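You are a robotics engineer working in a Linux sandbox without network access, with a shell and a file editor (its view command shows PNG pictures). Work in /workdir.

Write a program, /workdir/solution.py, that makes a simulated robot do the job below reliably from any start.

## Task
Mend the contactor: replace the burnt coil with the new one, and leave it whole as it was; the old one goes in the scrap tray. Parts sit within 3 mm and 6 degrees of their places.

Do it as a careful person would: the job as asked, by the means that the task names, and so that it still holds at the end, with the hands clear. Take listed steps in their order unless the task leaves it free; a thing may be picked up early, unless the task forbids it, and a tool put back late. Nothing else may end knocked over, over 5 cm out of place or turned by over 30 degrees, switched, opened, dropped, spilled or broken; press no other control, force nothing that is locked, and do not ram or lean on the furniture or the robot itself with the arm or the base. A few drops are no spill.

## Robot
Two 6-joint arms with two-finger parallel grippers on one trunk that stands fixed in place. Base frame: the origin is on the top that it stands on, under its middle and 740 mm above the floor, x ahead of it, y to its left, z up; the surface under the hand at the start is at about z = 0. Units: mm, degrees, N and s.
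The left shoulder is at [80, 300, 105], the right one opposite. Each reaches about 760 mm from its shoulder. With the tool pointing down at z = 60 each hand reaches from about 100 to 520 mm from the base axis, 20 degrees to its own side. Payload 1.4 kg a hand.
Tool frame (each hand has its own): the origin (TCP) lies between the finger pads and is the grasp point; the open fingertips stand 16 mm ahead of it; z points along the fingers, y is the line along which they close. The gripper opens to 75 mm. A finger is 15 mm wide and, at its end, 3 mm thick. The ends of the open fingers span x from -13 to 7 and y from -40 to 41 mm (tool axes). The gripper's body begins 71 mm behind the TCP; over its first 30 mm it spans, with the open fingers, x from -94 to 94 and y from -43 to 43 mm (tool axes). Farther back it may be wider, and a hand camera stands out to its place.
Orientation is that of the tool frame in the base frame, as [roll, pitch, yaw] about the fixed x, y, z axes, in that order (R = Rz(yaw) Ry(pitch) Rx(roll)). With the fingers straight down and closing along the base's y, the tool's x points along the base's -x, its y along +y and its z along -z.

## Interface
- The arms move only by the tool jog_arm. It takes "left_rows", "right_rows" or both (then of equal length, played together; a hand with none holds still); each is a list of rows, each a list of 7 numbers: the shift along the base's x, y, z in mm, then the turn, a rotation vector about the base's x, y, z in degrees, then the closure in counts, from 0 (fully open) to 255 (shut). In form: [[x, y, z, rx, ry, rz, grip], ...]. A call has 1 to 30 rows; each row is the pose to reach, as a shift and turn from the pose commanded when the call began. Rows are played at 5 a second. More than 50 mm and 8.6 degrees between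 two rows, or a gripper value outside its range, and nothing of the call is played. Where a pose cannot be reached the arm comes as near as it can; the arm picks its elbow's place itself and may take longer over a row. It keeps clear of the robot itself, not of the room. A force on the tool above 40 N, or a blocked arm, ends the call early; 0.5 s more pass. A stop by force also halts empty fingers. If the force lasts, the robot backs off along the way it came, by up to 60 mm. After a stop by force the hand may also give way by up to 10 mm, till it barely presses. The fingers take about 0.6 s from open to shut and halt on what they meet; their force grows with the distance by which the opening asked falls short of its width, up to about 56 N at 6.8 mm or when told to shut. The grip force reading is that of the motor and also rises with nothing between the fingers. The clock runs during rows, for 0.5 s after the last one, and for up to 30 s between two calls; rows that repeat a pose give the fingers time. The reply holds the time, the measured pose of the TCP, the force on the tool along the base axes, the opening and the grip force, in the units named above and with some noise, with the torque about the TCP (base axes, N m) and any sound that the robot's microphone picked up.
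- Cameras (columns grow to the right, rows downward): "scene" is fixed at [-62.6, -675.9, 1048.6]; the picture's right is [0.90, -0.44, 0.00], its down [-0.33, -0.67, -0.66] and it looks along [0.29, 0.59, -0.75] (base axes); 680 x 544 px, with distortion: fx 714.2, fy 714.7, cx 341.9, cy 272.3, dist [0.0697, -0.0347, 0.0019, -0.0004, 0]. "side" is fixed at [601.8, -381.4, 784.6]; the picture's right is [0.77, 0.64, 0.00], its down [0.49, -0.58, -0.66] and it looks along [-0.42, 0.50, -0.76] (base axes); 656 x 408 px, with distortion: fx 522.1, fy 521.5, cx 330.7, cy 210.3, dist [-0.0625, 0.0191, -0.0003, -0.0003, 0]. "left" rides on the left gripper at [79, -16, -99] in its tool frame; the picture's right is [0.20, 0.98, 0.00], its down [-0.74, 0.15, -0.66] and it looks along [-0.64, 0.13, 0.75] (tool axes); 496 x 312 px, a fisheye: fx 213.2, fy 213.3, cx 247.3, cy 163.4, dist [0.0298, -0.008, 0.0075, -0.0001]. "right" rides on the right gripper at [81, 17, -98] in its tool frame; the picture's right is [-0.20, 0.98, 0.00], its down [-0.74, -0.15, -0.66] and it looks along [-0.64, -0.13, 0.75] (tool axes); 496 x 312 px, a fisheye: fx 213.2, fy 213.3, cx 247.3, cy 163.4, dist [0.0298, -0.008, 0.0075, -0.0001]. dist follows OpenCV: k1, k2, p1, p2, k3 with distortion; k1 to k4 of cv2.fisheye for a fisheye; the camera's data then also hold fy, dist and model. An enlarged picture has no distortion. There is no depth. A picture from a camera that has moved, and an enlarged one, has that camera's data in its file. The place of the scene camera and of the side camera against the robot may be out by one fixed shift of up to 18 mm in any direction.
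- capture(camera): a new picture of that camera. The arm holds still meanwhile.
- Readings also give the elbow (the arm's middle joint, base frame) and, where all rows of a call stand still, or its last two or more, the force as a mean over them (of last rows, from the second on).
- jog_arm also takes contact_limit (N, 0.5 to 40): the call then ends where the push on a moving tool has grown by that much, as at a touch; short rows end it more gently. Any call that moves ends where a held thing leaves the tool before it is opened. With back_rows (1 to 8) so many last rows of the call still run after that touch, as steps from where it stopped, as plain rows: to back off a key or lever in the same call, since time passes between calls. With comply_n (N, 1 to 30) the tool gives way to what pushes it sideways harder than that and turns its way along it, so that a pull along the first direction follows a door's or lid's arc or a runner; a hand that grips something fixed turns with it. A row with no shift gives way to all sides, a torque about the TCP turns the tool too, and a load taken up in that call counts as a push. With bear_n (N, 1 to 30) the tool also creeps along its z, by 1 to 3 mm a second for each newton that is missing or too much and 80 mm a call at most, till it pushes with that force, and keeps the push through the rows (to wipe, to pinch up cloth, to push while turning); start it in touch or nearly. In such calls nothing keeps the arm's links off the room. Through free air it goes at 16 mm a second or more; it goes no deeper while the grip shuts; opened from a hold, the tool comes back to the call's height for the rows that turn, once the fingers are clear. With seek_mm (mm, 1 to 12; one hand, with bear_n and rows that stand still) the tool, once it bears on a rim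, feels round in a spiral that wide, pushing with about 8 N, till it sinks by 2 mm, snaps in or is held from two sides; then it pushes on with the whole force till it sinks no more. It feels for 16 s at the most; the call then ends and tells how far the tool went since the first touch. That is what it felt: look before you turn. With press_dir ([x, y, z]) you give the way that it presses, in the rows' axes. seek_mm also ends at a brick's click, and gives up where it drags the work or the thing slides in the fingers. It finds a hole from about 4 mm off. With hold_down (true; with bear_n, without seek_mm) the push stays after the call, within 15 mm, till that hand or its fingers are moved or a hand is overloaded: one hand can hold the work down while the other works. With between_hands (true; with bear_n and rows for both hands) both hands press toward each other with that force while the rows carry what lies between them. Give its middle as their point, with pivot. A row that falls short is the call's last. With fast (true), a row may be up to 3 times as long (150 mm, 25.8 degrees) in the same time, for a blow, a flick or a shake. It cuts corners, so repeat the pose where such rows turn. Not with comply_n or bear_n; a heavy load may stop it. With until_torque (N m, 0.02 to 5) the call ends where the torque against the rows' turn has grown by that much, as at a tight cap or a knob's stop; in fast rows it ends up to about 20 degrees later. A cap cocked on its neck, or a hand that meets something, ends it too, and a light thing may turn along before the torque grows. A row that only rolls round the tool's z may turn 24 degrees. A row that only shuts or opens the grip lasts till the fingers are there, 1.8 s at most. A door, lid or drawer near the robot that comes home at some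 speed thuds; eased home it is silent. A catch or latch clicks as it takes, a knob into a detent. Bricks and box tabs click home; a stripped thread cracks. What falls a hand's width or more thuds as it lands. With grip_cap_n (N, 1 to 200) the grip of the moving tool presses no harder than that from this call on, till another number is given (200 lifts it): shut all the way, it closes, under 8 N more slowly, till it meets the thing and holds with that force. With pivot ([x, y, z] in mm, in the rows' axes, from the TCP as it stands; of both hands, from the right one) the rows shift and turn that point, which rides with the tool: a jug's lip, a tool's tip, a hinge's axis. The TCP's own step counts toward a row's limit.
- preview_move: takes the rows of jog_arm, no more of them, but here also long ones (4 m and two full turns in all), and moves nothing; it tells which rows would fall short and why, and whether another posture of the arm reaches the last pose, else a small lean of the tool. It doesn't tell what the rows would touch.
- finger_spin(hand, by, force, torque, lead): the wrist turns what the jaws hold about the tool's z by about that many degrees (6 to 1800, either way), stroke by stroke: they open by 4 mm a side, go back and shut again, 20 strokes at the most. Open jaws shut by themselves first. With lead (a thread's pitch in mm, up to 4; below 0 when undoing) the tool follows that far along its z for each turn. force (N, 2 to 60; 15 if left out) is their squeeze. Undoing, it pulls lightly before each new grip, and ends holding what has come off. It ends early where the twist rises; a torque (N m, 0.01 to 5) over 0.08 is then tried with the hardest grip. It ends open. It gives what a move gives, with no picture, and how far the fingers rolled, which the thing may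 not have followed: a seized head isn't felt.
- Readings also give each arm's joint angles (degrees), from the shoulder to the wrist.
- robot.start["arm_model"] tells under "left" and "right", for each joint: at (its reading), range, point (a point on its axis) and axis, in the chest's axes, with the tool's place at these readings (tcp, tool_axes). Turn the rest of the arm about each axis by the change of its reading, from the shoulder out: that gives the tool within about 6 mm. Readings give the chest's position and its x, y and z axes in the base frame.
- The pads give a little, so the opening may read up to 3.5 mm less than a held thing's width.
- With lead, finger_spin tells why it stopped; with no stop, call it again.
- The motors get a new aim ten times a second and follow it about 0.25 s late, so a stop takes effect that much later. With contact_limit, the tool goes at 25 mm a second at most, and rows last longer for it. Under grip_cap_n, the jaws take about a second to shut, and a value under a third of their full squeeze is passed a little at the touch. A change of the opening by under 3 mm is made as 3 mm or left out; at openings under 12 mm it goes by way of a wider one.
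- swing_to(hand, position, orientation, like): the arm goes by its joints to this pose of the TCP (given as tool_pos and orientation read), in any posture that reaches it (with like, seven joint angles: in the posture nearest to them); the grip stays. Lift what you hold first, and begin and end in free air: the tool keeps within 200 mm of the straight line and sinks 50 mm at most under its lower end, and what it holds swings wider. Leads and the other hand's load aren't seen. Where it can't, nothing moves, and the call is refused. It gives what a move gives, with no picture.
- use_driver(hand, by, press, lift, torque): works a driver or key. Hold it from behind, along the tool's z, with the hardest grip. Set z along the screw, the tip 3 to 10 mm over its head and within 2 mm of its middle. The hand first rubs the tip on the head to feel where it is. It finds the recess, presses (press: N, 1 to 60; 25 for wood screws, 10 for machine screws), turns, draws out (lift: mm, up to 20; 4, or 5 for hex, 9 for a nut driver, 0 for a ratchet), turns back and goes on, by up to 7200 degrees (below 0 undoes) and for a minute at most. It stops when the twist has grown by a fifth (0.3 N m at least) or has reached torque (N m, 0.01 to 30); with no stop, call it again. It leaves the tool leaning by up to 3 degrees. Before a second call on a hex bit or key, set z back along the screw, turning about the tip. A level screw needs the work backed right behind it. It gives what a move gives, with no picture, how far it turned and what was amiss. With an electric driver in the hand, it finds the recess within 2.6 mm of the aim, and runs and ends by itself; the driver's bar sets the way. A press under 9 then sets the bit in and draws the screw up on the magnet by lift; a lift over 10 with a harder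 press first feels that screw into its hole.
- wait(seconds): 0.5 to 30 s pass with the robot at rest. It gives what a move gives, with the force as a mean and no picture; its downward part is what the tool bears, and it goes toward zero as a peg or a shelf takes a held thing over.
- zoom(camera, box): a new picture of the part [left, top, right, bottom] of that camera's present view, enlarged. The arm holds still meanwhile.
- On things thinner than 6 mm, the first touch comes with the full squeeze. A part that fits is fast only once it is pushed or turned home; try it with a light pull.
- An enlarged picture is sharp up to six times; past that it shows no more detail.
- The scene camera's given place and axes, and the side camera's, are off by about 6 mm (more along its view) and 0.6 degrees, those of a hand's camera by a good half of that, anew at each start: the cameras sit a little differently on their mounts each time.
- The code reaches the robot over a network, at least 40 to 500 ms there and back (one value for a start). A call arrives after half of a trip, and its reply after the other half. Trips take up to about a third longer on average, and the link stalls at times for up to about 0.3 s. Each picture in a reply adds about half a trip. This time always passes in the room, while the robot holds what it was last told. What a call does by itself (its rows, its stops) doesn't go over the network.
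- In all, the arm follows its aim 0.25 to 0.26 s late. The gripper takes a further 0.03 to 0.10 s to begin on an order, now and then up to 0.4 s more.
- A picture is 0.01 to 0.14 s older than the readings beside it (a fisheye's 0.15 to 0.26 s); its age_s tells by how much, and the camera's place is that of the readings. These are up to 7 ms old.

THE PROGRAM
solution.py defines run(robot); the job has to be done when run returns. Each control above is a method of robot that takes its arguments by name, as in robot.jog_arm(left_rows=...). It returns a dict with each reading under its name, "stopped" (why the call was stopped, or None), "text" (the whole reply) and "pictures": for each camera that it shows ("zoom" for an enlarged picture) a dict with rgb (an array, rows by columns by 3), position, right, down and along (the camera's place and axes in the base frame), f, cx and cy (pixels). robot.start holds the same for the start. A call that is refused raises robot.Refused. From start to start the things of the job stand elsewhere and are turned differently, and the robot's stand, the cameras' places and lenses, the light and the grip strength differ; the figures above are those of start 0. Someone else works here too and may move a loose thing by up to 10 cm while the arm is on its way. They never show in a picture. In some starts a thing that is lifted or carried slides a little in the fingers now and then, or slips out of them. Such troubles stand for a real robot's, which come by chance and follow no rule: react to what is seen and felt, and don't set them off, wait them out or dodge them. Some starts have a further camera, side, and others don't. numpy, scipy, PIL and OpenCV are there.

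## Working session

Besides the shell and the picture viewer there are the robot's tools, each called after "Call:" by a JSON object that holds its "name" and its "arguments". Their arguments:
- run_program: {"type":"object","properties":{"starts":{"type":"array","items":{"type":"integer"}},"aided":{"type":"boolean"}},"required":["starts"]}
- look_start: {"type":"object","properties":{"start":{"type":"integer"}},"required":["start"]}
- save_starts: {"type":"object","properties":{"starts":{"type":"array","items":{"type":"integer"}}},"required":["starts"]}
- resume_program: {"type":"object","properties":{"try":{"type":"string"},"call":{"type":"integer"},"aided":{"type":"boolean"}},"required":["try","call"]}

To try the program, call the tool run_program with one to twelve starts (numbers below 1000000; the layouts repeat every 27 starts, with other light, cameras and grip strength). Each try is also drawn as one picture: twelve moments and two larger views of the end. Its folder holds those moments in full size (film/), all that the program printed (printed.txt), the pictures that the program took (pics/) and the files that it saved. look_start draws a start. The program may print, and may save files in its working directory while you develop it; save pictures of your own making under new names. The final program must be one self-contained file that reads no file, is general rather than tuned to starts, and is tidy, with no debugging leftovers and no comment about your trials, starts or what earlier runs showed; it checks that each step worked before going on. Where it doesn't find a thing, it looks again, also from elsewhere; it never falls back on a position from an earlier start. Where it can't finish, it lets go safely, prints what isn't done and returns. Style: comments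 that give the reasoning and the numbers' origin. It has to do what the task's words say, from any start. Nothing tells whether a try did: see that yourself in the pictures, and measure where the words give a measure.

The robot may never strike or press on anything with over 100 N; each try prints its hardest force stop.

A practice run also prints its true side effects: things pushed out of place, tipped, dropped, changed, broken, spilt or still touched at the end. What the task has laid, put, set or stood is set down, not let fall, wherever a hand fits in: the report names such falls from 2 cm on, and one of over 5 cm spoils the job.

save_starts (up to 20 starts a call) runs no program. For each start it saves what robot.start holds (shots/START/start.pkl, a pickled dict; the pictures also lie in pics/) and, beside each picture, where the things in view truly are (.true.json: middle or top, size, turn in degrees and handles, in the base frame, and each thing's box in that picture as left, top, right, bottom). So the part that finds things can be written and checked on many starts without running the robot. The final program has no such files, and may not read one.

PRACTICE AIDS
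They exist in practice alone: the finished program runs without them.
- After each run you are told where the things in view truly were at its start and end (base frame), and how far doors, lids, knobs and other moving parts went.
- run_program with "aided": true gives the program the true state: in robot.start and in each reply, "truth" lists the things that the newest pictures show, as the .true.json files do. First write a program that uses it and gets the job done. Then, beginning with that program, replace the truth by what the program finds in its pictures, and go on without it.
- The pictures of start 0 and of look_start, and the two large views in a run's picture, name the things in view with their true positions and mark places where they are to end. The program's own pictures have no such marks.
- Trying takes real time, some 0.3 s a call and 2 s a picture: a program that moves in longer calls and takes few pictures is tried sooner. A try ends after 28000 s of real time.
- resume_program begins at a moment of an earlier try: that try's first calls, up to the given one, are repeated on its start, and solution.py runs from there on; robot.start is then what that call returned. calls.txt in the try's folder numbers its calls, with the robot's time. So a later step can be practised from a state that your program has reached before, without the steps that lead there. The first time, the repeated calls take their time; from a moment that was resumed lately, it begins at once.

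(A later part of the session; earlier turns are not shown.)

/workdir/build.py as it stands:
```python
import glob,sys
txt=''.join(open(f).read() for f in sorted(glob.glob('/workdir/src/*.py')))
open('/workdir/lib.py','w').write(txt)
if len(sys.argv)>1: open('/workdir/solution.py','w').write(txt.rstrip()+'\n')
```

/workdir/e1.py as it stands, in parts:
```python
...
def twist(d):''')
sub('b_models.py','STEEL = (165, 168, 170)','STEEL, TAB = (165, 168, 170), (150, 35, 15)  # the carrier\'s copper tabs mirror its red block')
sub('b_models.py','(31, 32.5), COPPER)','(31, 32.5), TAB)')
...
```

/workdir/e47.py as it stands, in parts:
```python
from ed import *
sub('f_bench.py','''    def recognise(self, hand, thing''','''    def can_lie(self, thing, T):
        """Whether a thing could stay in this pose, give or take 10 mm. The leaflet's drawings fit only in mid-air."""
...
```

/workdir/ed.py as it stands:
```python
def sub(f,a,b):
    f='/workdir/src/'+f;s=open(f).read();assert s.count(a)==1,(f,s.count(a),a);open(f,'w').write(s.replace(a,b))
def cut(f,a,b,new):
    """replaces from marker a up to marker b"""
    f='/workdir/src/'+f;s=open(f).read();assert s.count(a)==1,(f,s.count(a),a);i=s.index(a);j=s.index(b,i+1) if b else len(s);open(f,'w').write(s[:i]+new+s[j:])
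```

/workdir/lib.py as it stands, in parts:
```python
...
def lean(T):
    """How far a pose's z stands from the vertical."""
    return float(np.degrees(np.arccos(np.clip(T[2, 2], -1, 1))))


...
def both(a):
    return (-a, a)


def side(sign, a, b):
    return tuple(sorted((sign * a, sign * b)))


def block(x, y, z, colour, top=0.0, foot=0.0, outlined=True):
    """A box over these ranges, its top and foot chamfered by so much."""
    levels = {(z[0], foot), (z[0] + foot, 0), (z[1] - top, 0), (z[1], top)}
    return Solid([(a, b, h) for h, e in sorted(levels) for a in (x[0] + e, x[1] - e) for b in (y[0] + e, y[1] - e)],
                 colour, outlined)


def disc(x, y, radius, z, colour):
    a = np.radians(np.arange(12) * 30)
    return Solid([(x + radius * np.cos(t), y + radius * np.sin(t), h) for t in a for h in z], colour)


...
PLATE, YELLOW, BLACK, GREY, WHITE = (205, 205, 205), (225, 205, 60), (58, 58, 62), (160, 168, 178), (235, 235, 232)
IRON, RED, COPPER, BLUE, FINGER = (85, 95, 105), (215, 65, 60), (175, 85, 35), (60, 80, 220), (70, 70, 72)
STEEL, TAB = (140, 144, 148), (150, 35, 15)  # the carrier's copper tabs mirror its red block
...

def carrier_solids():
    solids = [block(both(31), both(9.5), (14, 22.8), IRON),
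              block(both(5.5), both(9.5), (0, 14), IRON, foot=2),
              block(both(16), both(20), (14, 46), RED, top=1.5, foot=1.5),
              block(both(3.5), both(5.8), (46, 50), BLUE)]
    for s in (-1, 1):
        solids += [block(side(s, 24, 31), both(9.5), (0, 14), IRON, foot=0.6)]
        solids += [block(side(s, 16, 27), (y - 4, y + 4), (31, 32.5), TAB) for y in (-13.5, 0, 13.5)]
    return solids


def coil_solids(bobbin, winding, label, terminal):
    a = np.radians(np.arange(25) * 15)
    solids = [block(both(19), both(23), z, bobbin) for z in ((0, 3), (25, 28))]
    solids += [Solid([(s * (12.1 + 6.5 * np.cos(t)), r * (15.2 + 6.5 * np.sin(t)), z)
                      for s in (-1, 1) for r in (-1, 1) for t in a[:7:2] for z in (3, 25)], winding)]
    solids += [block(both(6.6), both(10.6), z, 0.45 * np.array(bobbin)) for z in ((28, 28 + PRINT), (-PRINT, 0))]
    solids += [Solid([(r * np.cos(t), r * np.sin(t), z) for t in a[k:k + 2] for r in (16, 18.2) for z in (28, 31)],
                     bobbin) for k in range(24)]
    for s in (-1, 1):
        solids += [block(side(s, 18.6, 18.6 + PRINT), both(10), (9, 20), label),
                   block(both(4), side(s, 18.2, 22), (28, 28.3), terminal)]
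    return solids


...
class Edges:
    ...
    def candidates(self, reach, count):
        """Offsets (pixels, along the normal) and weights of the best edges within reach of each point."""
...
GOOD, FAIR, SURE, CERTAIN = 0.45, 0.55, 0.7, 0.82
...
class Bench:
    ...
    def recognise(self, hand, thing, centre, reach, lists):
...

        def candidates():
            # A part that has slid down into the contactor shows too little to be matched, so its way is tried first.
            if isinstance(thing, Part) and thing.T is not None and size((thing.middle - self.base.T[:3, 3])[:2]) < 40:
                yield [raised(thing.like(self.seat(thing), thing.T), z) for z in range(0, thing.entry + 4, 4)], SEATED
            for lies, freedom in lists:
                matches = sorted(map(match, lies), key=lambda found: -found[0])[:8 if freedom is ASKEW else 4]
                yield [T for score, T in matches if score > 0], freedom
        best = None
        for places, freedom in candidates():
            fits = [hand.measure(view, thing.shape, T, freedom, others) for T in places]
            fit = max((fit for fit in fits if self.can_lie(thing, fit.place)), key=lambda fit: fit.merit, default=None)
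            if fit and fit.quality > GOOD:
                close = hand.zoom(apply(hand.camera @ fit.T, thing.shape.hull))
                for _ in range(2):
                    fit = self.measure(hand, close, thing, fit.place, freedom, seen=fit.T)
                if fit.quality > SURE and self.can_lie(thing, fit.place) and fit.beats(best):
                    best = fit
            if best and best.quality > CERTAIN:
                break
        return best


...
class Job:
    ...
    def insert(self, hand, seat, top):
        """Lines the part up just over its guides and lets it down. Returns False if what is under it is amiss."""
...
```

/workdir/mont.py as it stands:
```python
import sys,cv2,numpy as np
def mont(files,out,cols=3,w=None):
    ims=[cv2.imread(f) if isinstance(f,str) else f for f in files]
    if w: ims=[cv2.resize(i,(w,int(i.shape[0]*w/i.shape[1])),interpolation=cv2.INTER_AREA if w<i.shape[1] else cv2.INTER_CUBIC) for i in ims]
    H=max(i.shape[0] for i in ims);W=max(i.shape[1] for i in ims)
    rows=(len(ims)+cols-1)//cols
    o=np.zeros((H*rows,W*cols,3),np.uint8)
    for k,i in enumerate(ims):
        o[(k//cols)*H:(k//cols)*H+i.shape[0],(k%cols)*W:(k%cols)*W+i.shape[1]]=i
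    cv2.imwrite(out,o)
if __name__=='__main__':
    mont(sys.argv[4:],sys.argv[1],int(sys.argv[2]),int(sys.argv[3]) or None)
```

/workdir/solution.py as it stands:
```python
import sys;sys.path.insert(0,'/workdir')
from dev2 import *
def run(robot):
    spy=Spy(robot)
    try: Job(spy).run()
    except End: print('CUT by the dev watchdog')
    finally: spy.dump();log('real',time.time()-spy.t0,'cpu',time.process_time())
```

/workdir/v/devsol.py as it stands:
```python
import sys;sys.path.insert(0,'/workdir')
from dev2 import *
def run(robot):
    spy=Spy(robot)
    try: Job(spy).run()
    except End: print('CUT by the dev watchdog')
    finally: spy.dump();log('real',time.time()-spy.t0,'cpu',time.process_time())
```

View /workdir/v/a.png

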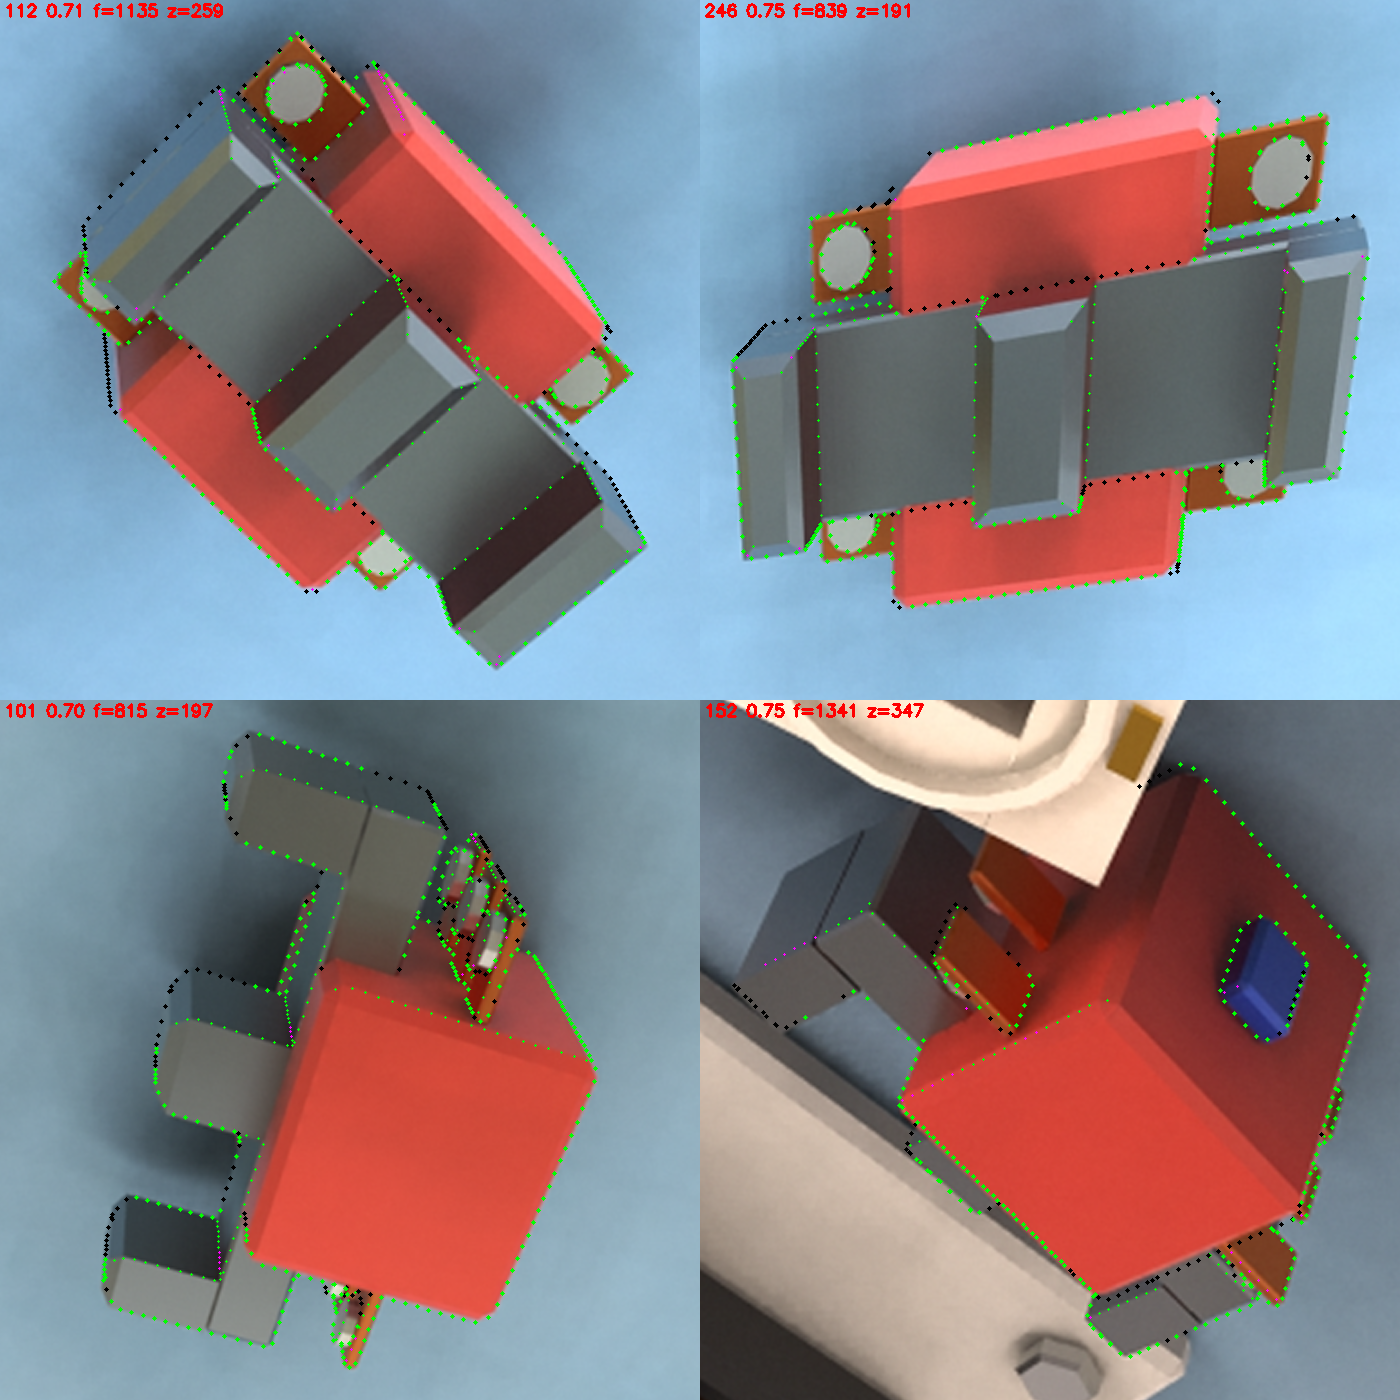

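```bash
cd /workdir && python3 - <<'EOF'
from ed import *
cut('b_models.py','def carrier_solids():','def coil_solids','''def carrier_solids():
    solids = [block(both(31), both(9.5), (14, 22.8), IRON),
              block(both(5.5), both(9.5), (0, 14), IRON, foot=2),
              block(both(16), both(20), (14.3, 46), RED, top=1.5, foot=1.5),
              block(both(3.5), both(5.8), (46, 50), BLUE, top=0.5)]
    for s in (-1, 1):
        solids += [block(side(s, 24, 31), both(9.5), (0, 14), IRON, foot=1.5)]
        for y in (-13.5, 0, 13.5):
            solids += [block(side(s, 16, 27), (y - 4, y + 4), (31, 32.2), TAB), disc(s * 22.7, y, 3, (29.2, 31), PLATE)]
    return solids


''')
sub('f_bench.py','''        best = None
        for places, freedom in candidates():''','''        # The carrier's iron mirrors the mat, which hides a quarter of its edges when it lies on its side or back.
        best, needed = None, SURE - 0.05 * (thing is self.carrier)
        for places, freedom in candidates():''')
sub('f_bench.py','if fit.quality > SURE and self.can_lie','if fit.quality > needed and self.can_lie')
EOF
python3 build.py && awk 'length>120{print FILENAME": "FNR}' src/*.py; python3 - <<'EOF'
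import time;t=time.time()
from lib import *
b=Bench();print(time.time()-t)
for p in b.parts: print(p.name,len(p.grasps),len(p.rests),[round(lean(r)) for r in p.rests])
EOF
cp lib.py v/lib38.py; ls v/lib*.py; python3 - <<'EOF'
import sys;sys.path.insert(0,'/workdir/v')
from lib37 import *
b=Bench()
for p in b.parts: print(p.name,len(p.grasps),len(p.rests),[round(lean(r)) for r in p.rests])
EOF
```

```text
0.9026415348052979
burnt coil 288 6 [0, 90, 90, 90, 90, 180]
new coil 288 6 [0, 90, 90, 90, 90, 180]
spring 1872 8 [0, 90, 90, 90, 90, 90, 90, 90]
carrier 288 12 [0, 90, 90, 180, 90, 90, 90, 90, 54, 54, 132, 132]
cover 174 8 [0, 90, 90, 90, 180, 90, 136, 136]
v/lib21.py
v/lib23.py
v/lib25.py
v/lib26.py
v/lib29.py
v/lib30.py
v/lib31.py
v/lib32.py
v/lib34.py
v/lib36.py
v/lib37.py
v/lib38.py
burnt coil 288 6 [0, 90, 90, 90, 90, 180]
new coil 288 6 [0, 90, 90, 90, 90, 180]
spring 1872 8 [0, 90, 90, 90, 90, 90, 90, 90]
carrier 288 12 [0, 90, 90, 180, 90, 90, 90, 90, 55, 55, 133, 133]
cover 174 8 [0, 90, 90, 90, 180, 90, 136, 136]
```

```bash
cd /workdir && cat src/g_planner.py
```

```text
# ----------------------------------------------------------------------------------------------
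# Planning: which hand, which grasp, where to set a part down, and the way there.
# ----------------------------------------------------------------------------------------------

FREE_AIR = 12  # mm between a hand, or its load, and anything else before it may leave its upright path
SPARE = 1.5  # mm and degrees that a plan keeps in reserve, as a part never sits in the fingers quite as planned
CRUISE = 48  # mm over the table in between: that clears the tray and the coils wherever they have been moved

# The upright path to a grasp: how far the hand must rise from it, empty and loaded, and how wide it can open.
Column = namedtuple("Column", "empty loaded opening")
# Where a part may go: poses, their costs, and a test of a pose's index that is too slow to make for all.
Goals = namedtuple("Goals", "place poses costs suits", defaults=[lambda k: True])


def hand_balls(side):
    """Centres and radii of balls that fill the gripper's body, the camera on its stick and the wrist."""
    return np.array([(x, y, -77, 10) for x in range(-88, 3, 18) for y in (-38, -13, 13, 38)]
                    + [(x, y, -96, 20) for x in (-76, -44, -12) for y in (-26, 26)]
                    + [(30, -5 * side, -92, 12), (55, -11 * side, -95, 12), (79, -16 * side, -99, 20)]
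                    + [(-44, 0, z, 45) for z in (-130, -170, -210, -250)], float)


class Planner:
    def __init__(self, bench, hands):
        self.bench, self.hands = bench, hands
        self.random = np.random.default_rng(0)
        self.mishaps = []  # where the tool was at each trouble since a part last got to its place

    def room(self, points, but=None):
        """Each point's distance from the table and the things."""
        return np.minimum(self.bench.clearance(points, but), points[..., 2])

    def body_room(self, hand, q):
        """For each posture, the least distance of hand and forearm from the things and the waiting arm."""
        balls = hand_balls(hand.side)
        forearm = carried(twist(hand.error[:6]) @ hand.arm.links(q)[2], np.linspace(*hand.arm.points[2:4], 6))
        centres = np.concatenate([carried(hand.tool_at(q), balls[:, :3]), forearm], axis=1)
        # The waiting arm takes up two corners of the table: one for its foot and elbow, one for its hand.
        waiting = np.min([np.maximum(centres[..., 0] - x, y + hand.side * centres[..., 1])
                          for x, y in ((140, 200), (200, 335))], axis=0)
        return (np.minimum(self.room(centres), waiting) - np.r_[balls[:, 3], [50] * 6]).min(1)

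    def strain(self, hand, tools, spare):
        """What these poses cost: nearness to a joint's limit, a stretched or folded elbow, a joint turned far."""
        q = hand.joints_for(tools)
        slack, elbow = hand.slack(q), q[..., 2]
        cost = (np.maximum(10 - slack, 0) / 3 + np.maximum(80 - elbow, 0) / 7 + np.maximum(elbow - 115, 0) / 5
                + np.maximum(q[..., 0] - 55, 0) / 8 + (q[..., 5] / 60) ** 2 + ((q[..., 4] - 90) / 40) ** 2)
        # The next plan should not be the one that has just failed: not within 40 mm and 20 degrees of it.
        for T in self.mishaps:
            apart = ((tools - T) ** 2 * (4, 4, 4, 40.0 ** -2)).sum((1, 2))
            cost += 8 * np.exp(-apart) + self.random.random(cost.shape)
        return np.where(slack > 1.5 + spare, cost, np.inf)

    def column(self, hand, part, T, grasp, width, spare):
        """The Column for this grasp of the part at T; None where it is blocked or out of reach."""
        lifts = np.arange(0, 135, 5)
        tools = np.array([raised(T @ grasp, lift) for lift in lifts])
        tools = tools[:np.cumprod(np.isfinite(self.strain(hand, tools, spare))).sum()]
        if len(tools) < 3:
            return None
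        was, part.T = part.T, T
        try:
            body = self.body_room(hand, hand.joints_for(tools))
            if body[0] < 2 + 2 * spare:
                return None
            shut, load = (self.room(carried(tools, points), part).min(1)
                          for points in (finger_points(round(width)), apply(inv(grasp), part.skin)))
            # 10 mm free on each side of the part, or less where something stands near.
            for opening in (round(min(width + gap, FULL_OPENING)) for gap in (20, 13, 8)):
                wide = self.room(carried(tools, finger_points(opening)), part).min(1)
                span = np.vstack([np.linspace((0, -opening / 2, 16), (0, opening / 2, 16), 9), finger_points(opening)])
                over = part.distance(carried(tools, span)).min(1)
                tops = [np.min(rooms, axis=0) >= FREE_AIR for rooms in ((body, wide, over), (body, shut, load))]
                way = slice(0, max(top.argmax() for top in tops) + 1)
                if (all(top.any() for top in tops) and body[way].min() >= 2 + 2 * spare
                        and min(wide[way].min(), shut[way].min()) >= 0.8 + spare / 2):
                    return Column(*(lifts[top.argmax()] for top in tops), opening)
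        finally:
            part.T = was
        return None

    @staticmethod
    def downward(part, T):
        """Indices of the grasps that come from above, within 55 degrees, and close about level."""
        tools = T @ part.grasps
        return np.flatnonzero((tools[:, 2, 2] < -0.57) & (np.abs(tools[:, 2, 1]) < 0.57))

    def spots(self, part):
        """Places of bare mat with room for the part and the fingers, and what each costs."""
        bench, radius = self.bench, size((part.shape.high - part.shape.low)[:2]) / 2
        bare = CELL * cv2.distanceTransform(np.pad(bench.bare, 1).astype(np.uint8), cv2.DIST_L2, 5)[1:-1, 1:-1]
        points = CELLS[::6, ::6][(bare[::6, ::6] > radius + 12) & (CELLS[::6, ::6, 0] < 520)]
        gap = bench.clearance(points + (0, 0, 4), but=part) - radius
        offset = apply(inv(bench.base.T), points)
        # Close by, but not crowded, and not where the camera hangs while a hand is in the contactor.
        cost = (np.linalg.norm(offset, axis=1) / 60 + np.maximum(80 - gap, 0) / 12
                + 4 * ((np.abs(offset[:, 1]) < 90) & (offset[:, 0] > -220)) + np.maximum(offset[:, 0] - 30, 0) / 30)
        return points[gap > 25], cost[gap > 25]

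    def goals(self, part, place, lies):
        """Goals for the part in its seat, or in one of these lies in the tray or on the table."""
        if place == "seat":
            turns = np.arange(0, 360, part.symmetry)
            # Even the round spring goes back as it was, where that is no trouble.
            return Goals(place, np.array([self.bench.seat(part) @ spin(0, 0, turn) for turn in turns]),
                         part.round * np.minimum(turns, 360 - turns) / 20)
        if place == "tray":
            points, costs = apply(self.bench.tray.T, [(x, 0, TRAY_FLOOR) for x in (0, 30, -30)]), np.array([0, 3, 3])
        else:
            points, costs = self.spots(part)
        headed = np.array([spin(0, 0, turn) @ lie for lie in lies for turn in range(0, 360, 30)])
        poses = np.tile(headed, (len(points), 1, 1))
        poses[:, :3, 3] += np.repeat(points, len(headed), axis=0)
        return Goals(place, poses, np.repeat(costs, len(headed)))

    def destination(self, hand, part, grasp, width, goals, spare):
        """The cheapest of these goals that the hand reaches with this grasp, as (cost, pose, column), or None."""
        possible = np.flatnonzero(np.isfinite(goals.costs) & (goals.poses[:, 2] @ grasp[:, 2] < -0.57))
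        if len(possible):
            costs = goals.costs[possible] + self.strain(hand, goals.poses[possible] @ grasp, spare)
            for k in np.argsort(costs)[:min(np.isfinite(costs).sum(), 30)]:
                T = goals.poses[possible[k]]
                column = goals.suits(possible[k]) and self.column(hand, part, T, grasp, width, spare)
                if column:
                    return costs[k] + (width + 20 - column.opening) / 4, T, column
        return None

    def stops(self, part, rests, onward, slanted=False):
        """Goals on the table, in these rests, from which one new grasp takes the part to the onward goals."""
        grips = [(hand, part.grasps[k], part.widths[k]) for hand in self.hands for rest in rests
                 for k in self.random.permutation(self.downward(part, rest))[:60 // len(rests)]]
        grips = [(hand, *grip) for hand, *grip in grips if self.destination(hand, part, *grip, onward, SPARE)]
        pairs = [(lie, rest) for rest in rests for lie in (part.toppling(rest) if slanted else [rest])]
        released, settled = (self.goals(part, "table", lies) for lies in zip(*pairs))
        strains = np.array([self.strain(hand, settled.poses @ grasp, SPARE) for hand, grasp, _ in grips]
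                           + [np.full(len(settled.poses), np.inf)])

        @lru_cache(maxsize=None)
        def suits(k):
            return any(self.column(grips[j][0], part, settled.poses[k], *grips[j][1:], SPARE)
                       for j in np.argsort(strains[:, k])[:6] if np.isfinite(strains[j, k]))
        return Goals("table", released.poses, released.costs + strains.min(0), suits)

    def stages(self, part, T, place):
        """Where a part that lies as in T may go next, best first: to its place, or to a stop on the way."""
        upright, lie = part.rests[:1], max(part.rests, key=lambda rest: rest[2, :3] @ T[2, :3])
        final = self.goals(part, place, upright)
        yield final
        if lean(T) < 45:
            if place != "table":
                yield self.stops(part, upright, final)
            return
        # A fallen part is stood up by quarter turns, after a stop that gives it the heading for that.
        standing = self.goals(part, "table", upright + part.toppling(upright[0]))
        yield standing
        if place == "tray":
            yield self.goals(part, place, [lie])
        if lean(T) > 120:
            standing = self.stops(part, [rest for rest in part.rests if 60 < lean(rest) < 120], standing, slanted=True)
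            yield standing
        yield self.stops(part, [lie], standing)

    def best_grip(self, part, place, spare):
        """The hand and grasp with which the part comes nearest to its place, as (hand, grasp, width, column)."""
        usable = self.downward(part, part.T)
        choices = [(cost + part.awkward[k], hand, part.grasps[k], part.widths[k]) for hand in self.hands
                   for k, cost in zip(usable, self.strain(hand, part.T @ part.grasps[usable], spare)) if cost < np.inf]
        choices.sort(key=lambda choice: choice[0])

        @lru_cache(maxsize=None)
        def column(k):
            return self.column(choices[k][1], part, part.T, *choices[k][2:], spare)
        for goals in self.stages(part, part.T, place) if any(map(column, range(len(choices)))) else ():
            found = []
            for k, (cost, hand, grasp, width) in enumerate(choices[:200]):
                end = column(k) and self.destination(hand, part, grasp, width, goals, spare)
                if end:
                    found.append((cost + end[0] + (width + 20 - column(k).opening) / 4, k))
                if len(found) == 8:
                    break
            if found:
                k = min(found)[1]
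                return *choices[k][1:], column(k)
        return None

    def taking(self, part, place, beside):
        """The best grip; failing that a tighter one, or one that only brings the part to a better spot.

        A part that is hemmed in is freed by moving one of those beside it. Returns the part with its grip.
        """
        moves = [(part, aim) for aim in dict.fromkeys((place, "table"))] + [(other, "table") for other in beside]
        for (which, aim), spare in product(moves, (SPARE, 0.3)):
            grip = self.best_grip(which, aim, spare)
            if grip:
                return which, *grip
        part.known = False  # it may have been seen wrongly
        raise Trouble(f"no hand can get at the {part.name}")

    def leaving(self, hand, place):
        """Where the hand takes its load, as (place, pose, column)."""
        part = hand.load
        stages = [self.stages(part, hand.tool @ hand.hold, aim) for aim in dict.fromkeys((place, "table"))]
        # One that has turned too far in the fingers for all that is laid down in any way.
        for goals in chain(*stages, [self.goals(part, "table", part.rests)]):
            end = self.destination(hand, part, inv(hand.hold), hand.width, goals, 0)
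            if end:
                return goals.place, *end[1:]
        raise Trouble(f"there is no place for the {part.name}")

    def lacking(self, hand):
        """How far a hand must still rise to be in free air, give or take what its readings are off by."""
        lifts = np.arange(0, 135, 3)
        room = self.room(carried(np.array([raised(hand.tool, lift) for lift in lifts]), hand.skin)).min(1)
        return lifts[(room > FREE_AIR - 4).argmax()]

    def route(self, hand, goal):
        """Joint angles along a free way to these; with less room to spare only where there is no other."""
        points = hand.skin

        def measure(q):
            tools = hand.tool_at(q)
            X = carried(tools, points)
            return tools[:, :3, 3], np.minimum(self.room(X).min(1), self.body_room(hand, q)), X[..., 2].min(1)
        ends = np.array([hand.q, goal])
        ends_at, ends_room, ends_low = measure(ends)
        for comfort in (1, 0.5, 0):
            def free(q):
                """Away from both ends the way keeps 25 mm of room, as the arm cuts corners, and its height."""
                at, room, low = measure(q)
                away = comfort * np.linalg.norm(at[:, None] - ends_at, axis=2)
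                aside = comfort * np.linalg.norm((at[:, None] - ends_at)[..., :2], axis=2)
                least_room = np.minimum((np.minimum(ends_room, FREE_AIR) - 2 + away / 5).min(1), 10 + 15 * comfort)
                least_low = np.minimum((ends_low - 3 + aside).min(1), comfort * np.clip(ends_low[1] - 3, CRUISE, 100))
                return (room >= least_room) & (low >= least_low)
            path = self.search(hand, ends, free)
            if path is not None:
                return path
        raise Trouble("no free way")

    @staticmethod
    def search(hand, ends, free):
        """A short and low path between two postures, or None.

        Postures above and beside the direct way are the nodes of a graph. Its shortest path is checked,
        and blocked legs are struck out till one is free.
        """
        def leg(a, b):
            """1.5 degrees of a joint move the tool by about 10 mm."""
            return np.linspace(a, b, int(np.abs(b - a).max() / 1.5) + 2)[1:]
        if free(leg(*ends)).all():
            return leg(*ends)
        direct = hand.tool_at(np.linspace(*ends, 7))
        rises = np.array([0, 20, 40, 60, 80, 105, 135, 170, 220])
        heights = np.r_[direct[:, 2, 3].min() + rises, direct[[0, -1], 2, 3] + 15]
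        offsets = [(0, 0), (60, 0), (-60, 0), (0, 60), (0, -60), (-60, 100 * hand.side)]
        tools = np.array([shift(x, y, z - T[2, 3]) @ T for T in direct for z in heights for x, y in offsets])
        q = hand.within_limits(np.vstack([ends, hand.joints_for(tools)]), 2)
        nodes = np.vstack([ends, q[free(q)]])
        at = hand.tool_at(nodes)[:, :3, 3]
        length = np.linalg.norm(at[:, None] - at, axis=2) + np.linalg.norm(nodes[:, None] - nodes, axis=2)
        # What is carried high falls far if it slips. Legs join neighbours only, so that most of them are free.
        cost = 10 + length * (1 + (at[:, None, 2] + at[:, 2]) / 300)
        cost[length > 60 + length[0, 1] / 4] = np.inf
        checked = set()
        for _ in range(200):
            towards_goal, way = dijkstra(cost, indices=1, return_predecessors=True)[1], [0]
            if towards_goal[0] < 0:
                break
            while way[-1] != 1:
                way.append(towards_goal[way[-1]])
            for a, b in set(zip(way, way[1:])) - checked:
                if free(leg(nodes[a], nodes[b])).all():
                    checked.add((a, b))
                else:
                    cost[a, b] = cost[b, a] = np.inf
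            if checked.issuperset(zip(way, way[1:])):
                return np.vstack([leg(nodes[a], nodes[b]) for a, b in zip(way, way[1:])])
        return None
```

```bash
cd /workdir && cat v/devsol.py | head -3 && python3 build.py x && wc solution.py
```

```text
import sys;sys.path.insert(0,'/workdir')
from dev2 import *
def run(robot):
  2144  14542 113299 solution.py
```

Call:
{"name": "run_program", "arguments": {"starts": [138,139]}}

```text
start 138: the program ran to its end; ended at 710 s after 405 calls; force stops 0; side effects: none; picture: runs/038_start138/film.png
truly, at the start (base frame, mm): new coil middle [272.0, 251.0, 16.0], turned 92.0 degrees; contactor cover middle [300.0, -20.0, 69.0], turned -90.0 degrees; scrap tray top [250.0, -314.0, 3.0], turned -107.0 degrees; scrap tray middle [250.0, -314.0, 18.0], turned -107.0 degrees; leaflet middle [551.0, 82.0, 133.0], turned -88.0 degrees; green coil middle [150.0, -480.0, 25.0], turned 9.0 degrees
truly, at the end (base frame, mm): new coil middle [301.0, -21.0, 36.0], turned 90.0 degrees; contactor cover middle [300.0, -20.0, 69.0], turned -90.0 degrees; burnt coil middle [242.0, -316.0, 20.0], turned 3.0 degrees; scrap tray top [250.0, -315.0, 3.0], turned -108.0 degrees; green coil middle [150.0, -480.0, 25.0], turned 9.0 degrees; scrap tray middle [250.0, -315.0, 18.0], turned -108.0 degrees
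The contactor is mended, and the burnt coil is in the scrap tray.

start 139: the program ran to its end; ended at 389 s after 201 calls; force stops 0; side effects: none; picture: runs/038_start139/film.png
truly, at the start (base frame, mm): new coil middle [250.0, 79.0, 16.0], turned -160.0 degrees; contactor cover middle [300.0, -70.0, 69.0], turned -90.0 degrees; scrap tray top [468.0, -320.0, 3.0], turned -100.0 degrees; scrap tray middle [468.0, -320.0, 18.0], turned -100.0 degrees; leaflet middle [504.0, 12.0, 133.0], turned -99.0 degrees; green coil middle [150.0, -530.0, 25.0], turned 9.0 degrees
truly, at the end (base frame, mm): new coil middle [250.0, 79.0, 16.0], turned -160.0 degrees; return spring middle [334.0, 47.0, 10.0], turned -60.0 degrees; contact carrier middle [303.0, -287.0, 25.0], turned -93.0 degrees; contactor cover middle [323.0, -498.0, 45.0], turned -121.0 degrees; burnt coil middle [427.0, -237.0, 23.0], turned 62.0 degrees; scrap tray top [481.0, -325.0, 3.0], turned -108.0 degrees; green coil middle [150.0, -530.0, 25.0], turned 9.0 degrees; scrap tray middle [481.0, -325.0, 18.0], turned -108.0 degrees
Giving up (no hand can get at the burnt coil). Not done: burnt coil into its tray, new coil into its seat, spring into its seat, carrier into its seat, cover into its seat.
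```

View /workdir/runs/038_start139/film.png

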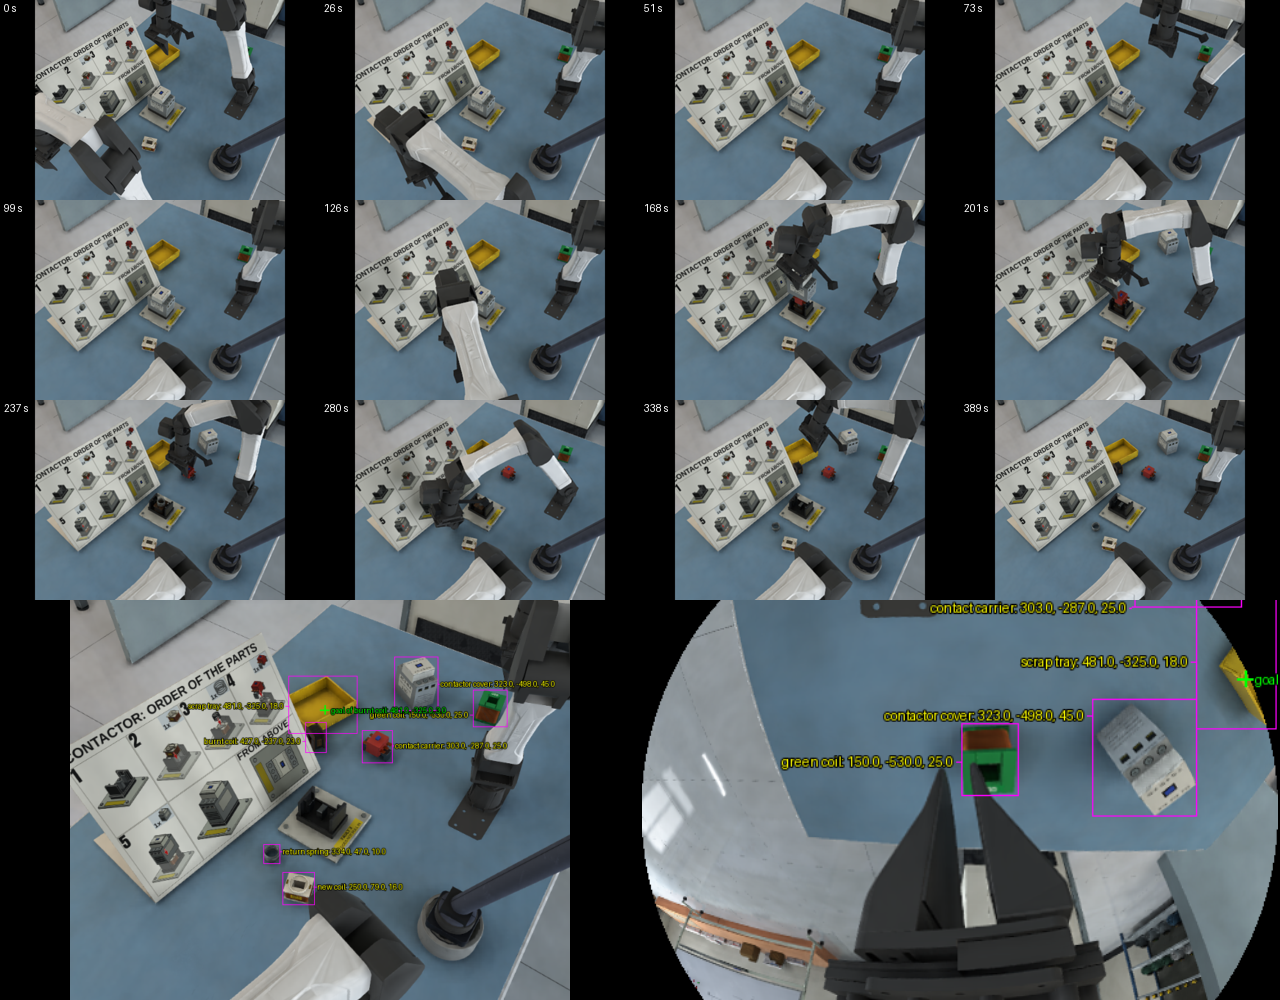

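```bash
cd /workdir; ls runs/038_start139 runs/038_start139/film; tail -75 runs/038_start139/calls.txt | cut -c1-200; grep -n -i "thud\|stop" runs/038_start138/calls.txt | cut -c1-200 | head
```

```text
runs/038_start139:
calls.txt
film
film.png
pics
printed.txt
solution.py

runs/038_start139/film:
00_0s.png
01_26s.png
02_51s.png
03_73s.png
04_99s.png
05_126s.png
06_168s.png
07_201s.png
08_237s.png
09_280s.png
10_338s.png
11_389s.png
127 262.7 s jog_arm
128 264.2 s jog_arm
129 264.3 s zoom
130 268.7 s jog_arm
131 270.6 s jog_arm
132 272.6 s jog_arm
133 272.8 s zoom
134 276.3 s jog_arm
135 276.5 s zoom
136 279.9 s jog_arm
137 280.1 s zoom
138 280.4 s capture
139 282.2 s jog_arm
140 283.2 s jog_arm
141 284.3 s jog_arm
142 285.3 s jog_arm
143 286.4 s jog_arm
144 287.4 s jog_arm
145 288.4 s jog_arm
146 289.5 s jog_arm
147 290.4 s jog_arm
148 291.6 s jog_arm
149 294.2 s jog_arm
150 294.3 s zoom
151 301.1 s jog_arm
152 302.8 s jog_arm
153 302.9 s zoom
154 304.8 s jog_arm
155 307.2 s jog_arm
156 307.4 s zoom
157 309.1 s jog_arm
158 310.6 s jog_arm
159 312.1 s jog_arm
160 313.6 s jog_arm
161 313.7 s zoom
162 315.7 s jog_arm
163 315.8 s zoom
164 318.2 s jog_arm
165 320.1 s jog_arm
166 323.6 s jog_arm
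167 323.8 s zoom
168 329.3 s jog_arm
169 330.1 s jog_arm
170 331.4 s jog_arm
171 333.7 s jog_arm
172 333.8 s zoom
173 337.6 s zoom
174 341.7 s jog_arm
175 341.8 s zoom
176 342.2 s zoom
177 345.0 s zoom
178 346.8 s jog_arm
179 346.9 s zoom
180 349.6 s zoom
181 351.2 s jog_arm
182 351.4 s zoom
183 354.1 s zoom
184 355.8 s jog_arm
185 355.9 s zoom
186 358.9 s zoom
187 360.7 s jog_arm
188 360.8 s zoom
189 363.8 s zoom
190 365.5 s jog_arm
191 365.6 s zoom
192 368.6 s zoom
193 370.4 s jog_arm
194 370.5 s zoom
195 373.5 s zoom
196 375.2 s jog_arm
197 375.4 s zoom
198 378.3 s zoom
199 380.0 s jog_arm
200 387.6 s jog_arm
201 388.5 s jog_arm
```

```bash
cd /workdir && ls runs/038_start139/pics/*.png | tail -30 | xargs -n1 basename | tr '\n' ' '; python3 - <<'EOF'
import glob,cv2,os
from dv import mont
fs=sorted(glob.glob('runs/038_start139/pics/*.png'),key=lambda f:int(os.path.basename(f).split('_')[0]))[-22:-10]
ims=[]
for f in fs:
    im=cv2.resize(cv2.imread(f),(400,400));cv2.putText(im,os.path.basename(f),(4,16),0,.55,(0,0,255),2);ims.append(im)
mont(ims,'v/a.png',4)
EOF
```

```text
156_zoom.png 160_zoom.png 162_zoom.png 165_zoom.png 166_right.png 178_zoom.png 182_zoom.png 185_zoom.png 190_zoom.png 192_zoom.png 197_zoom.png 202_zoom.png 203_zoom.png 206_zoom.png 207_zoom.png 208_zoom.png 210_zoom.png 211_zoom.png 213_zoom.png 214_zoom.png 217_zoom.png 218_zoom.png 220_zoom.png 221_zoom.png 223_zoom.png 224_zoom.png 226_zoom.png 227_zoom.png 230_zoom.png 231_zoom.png 
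```

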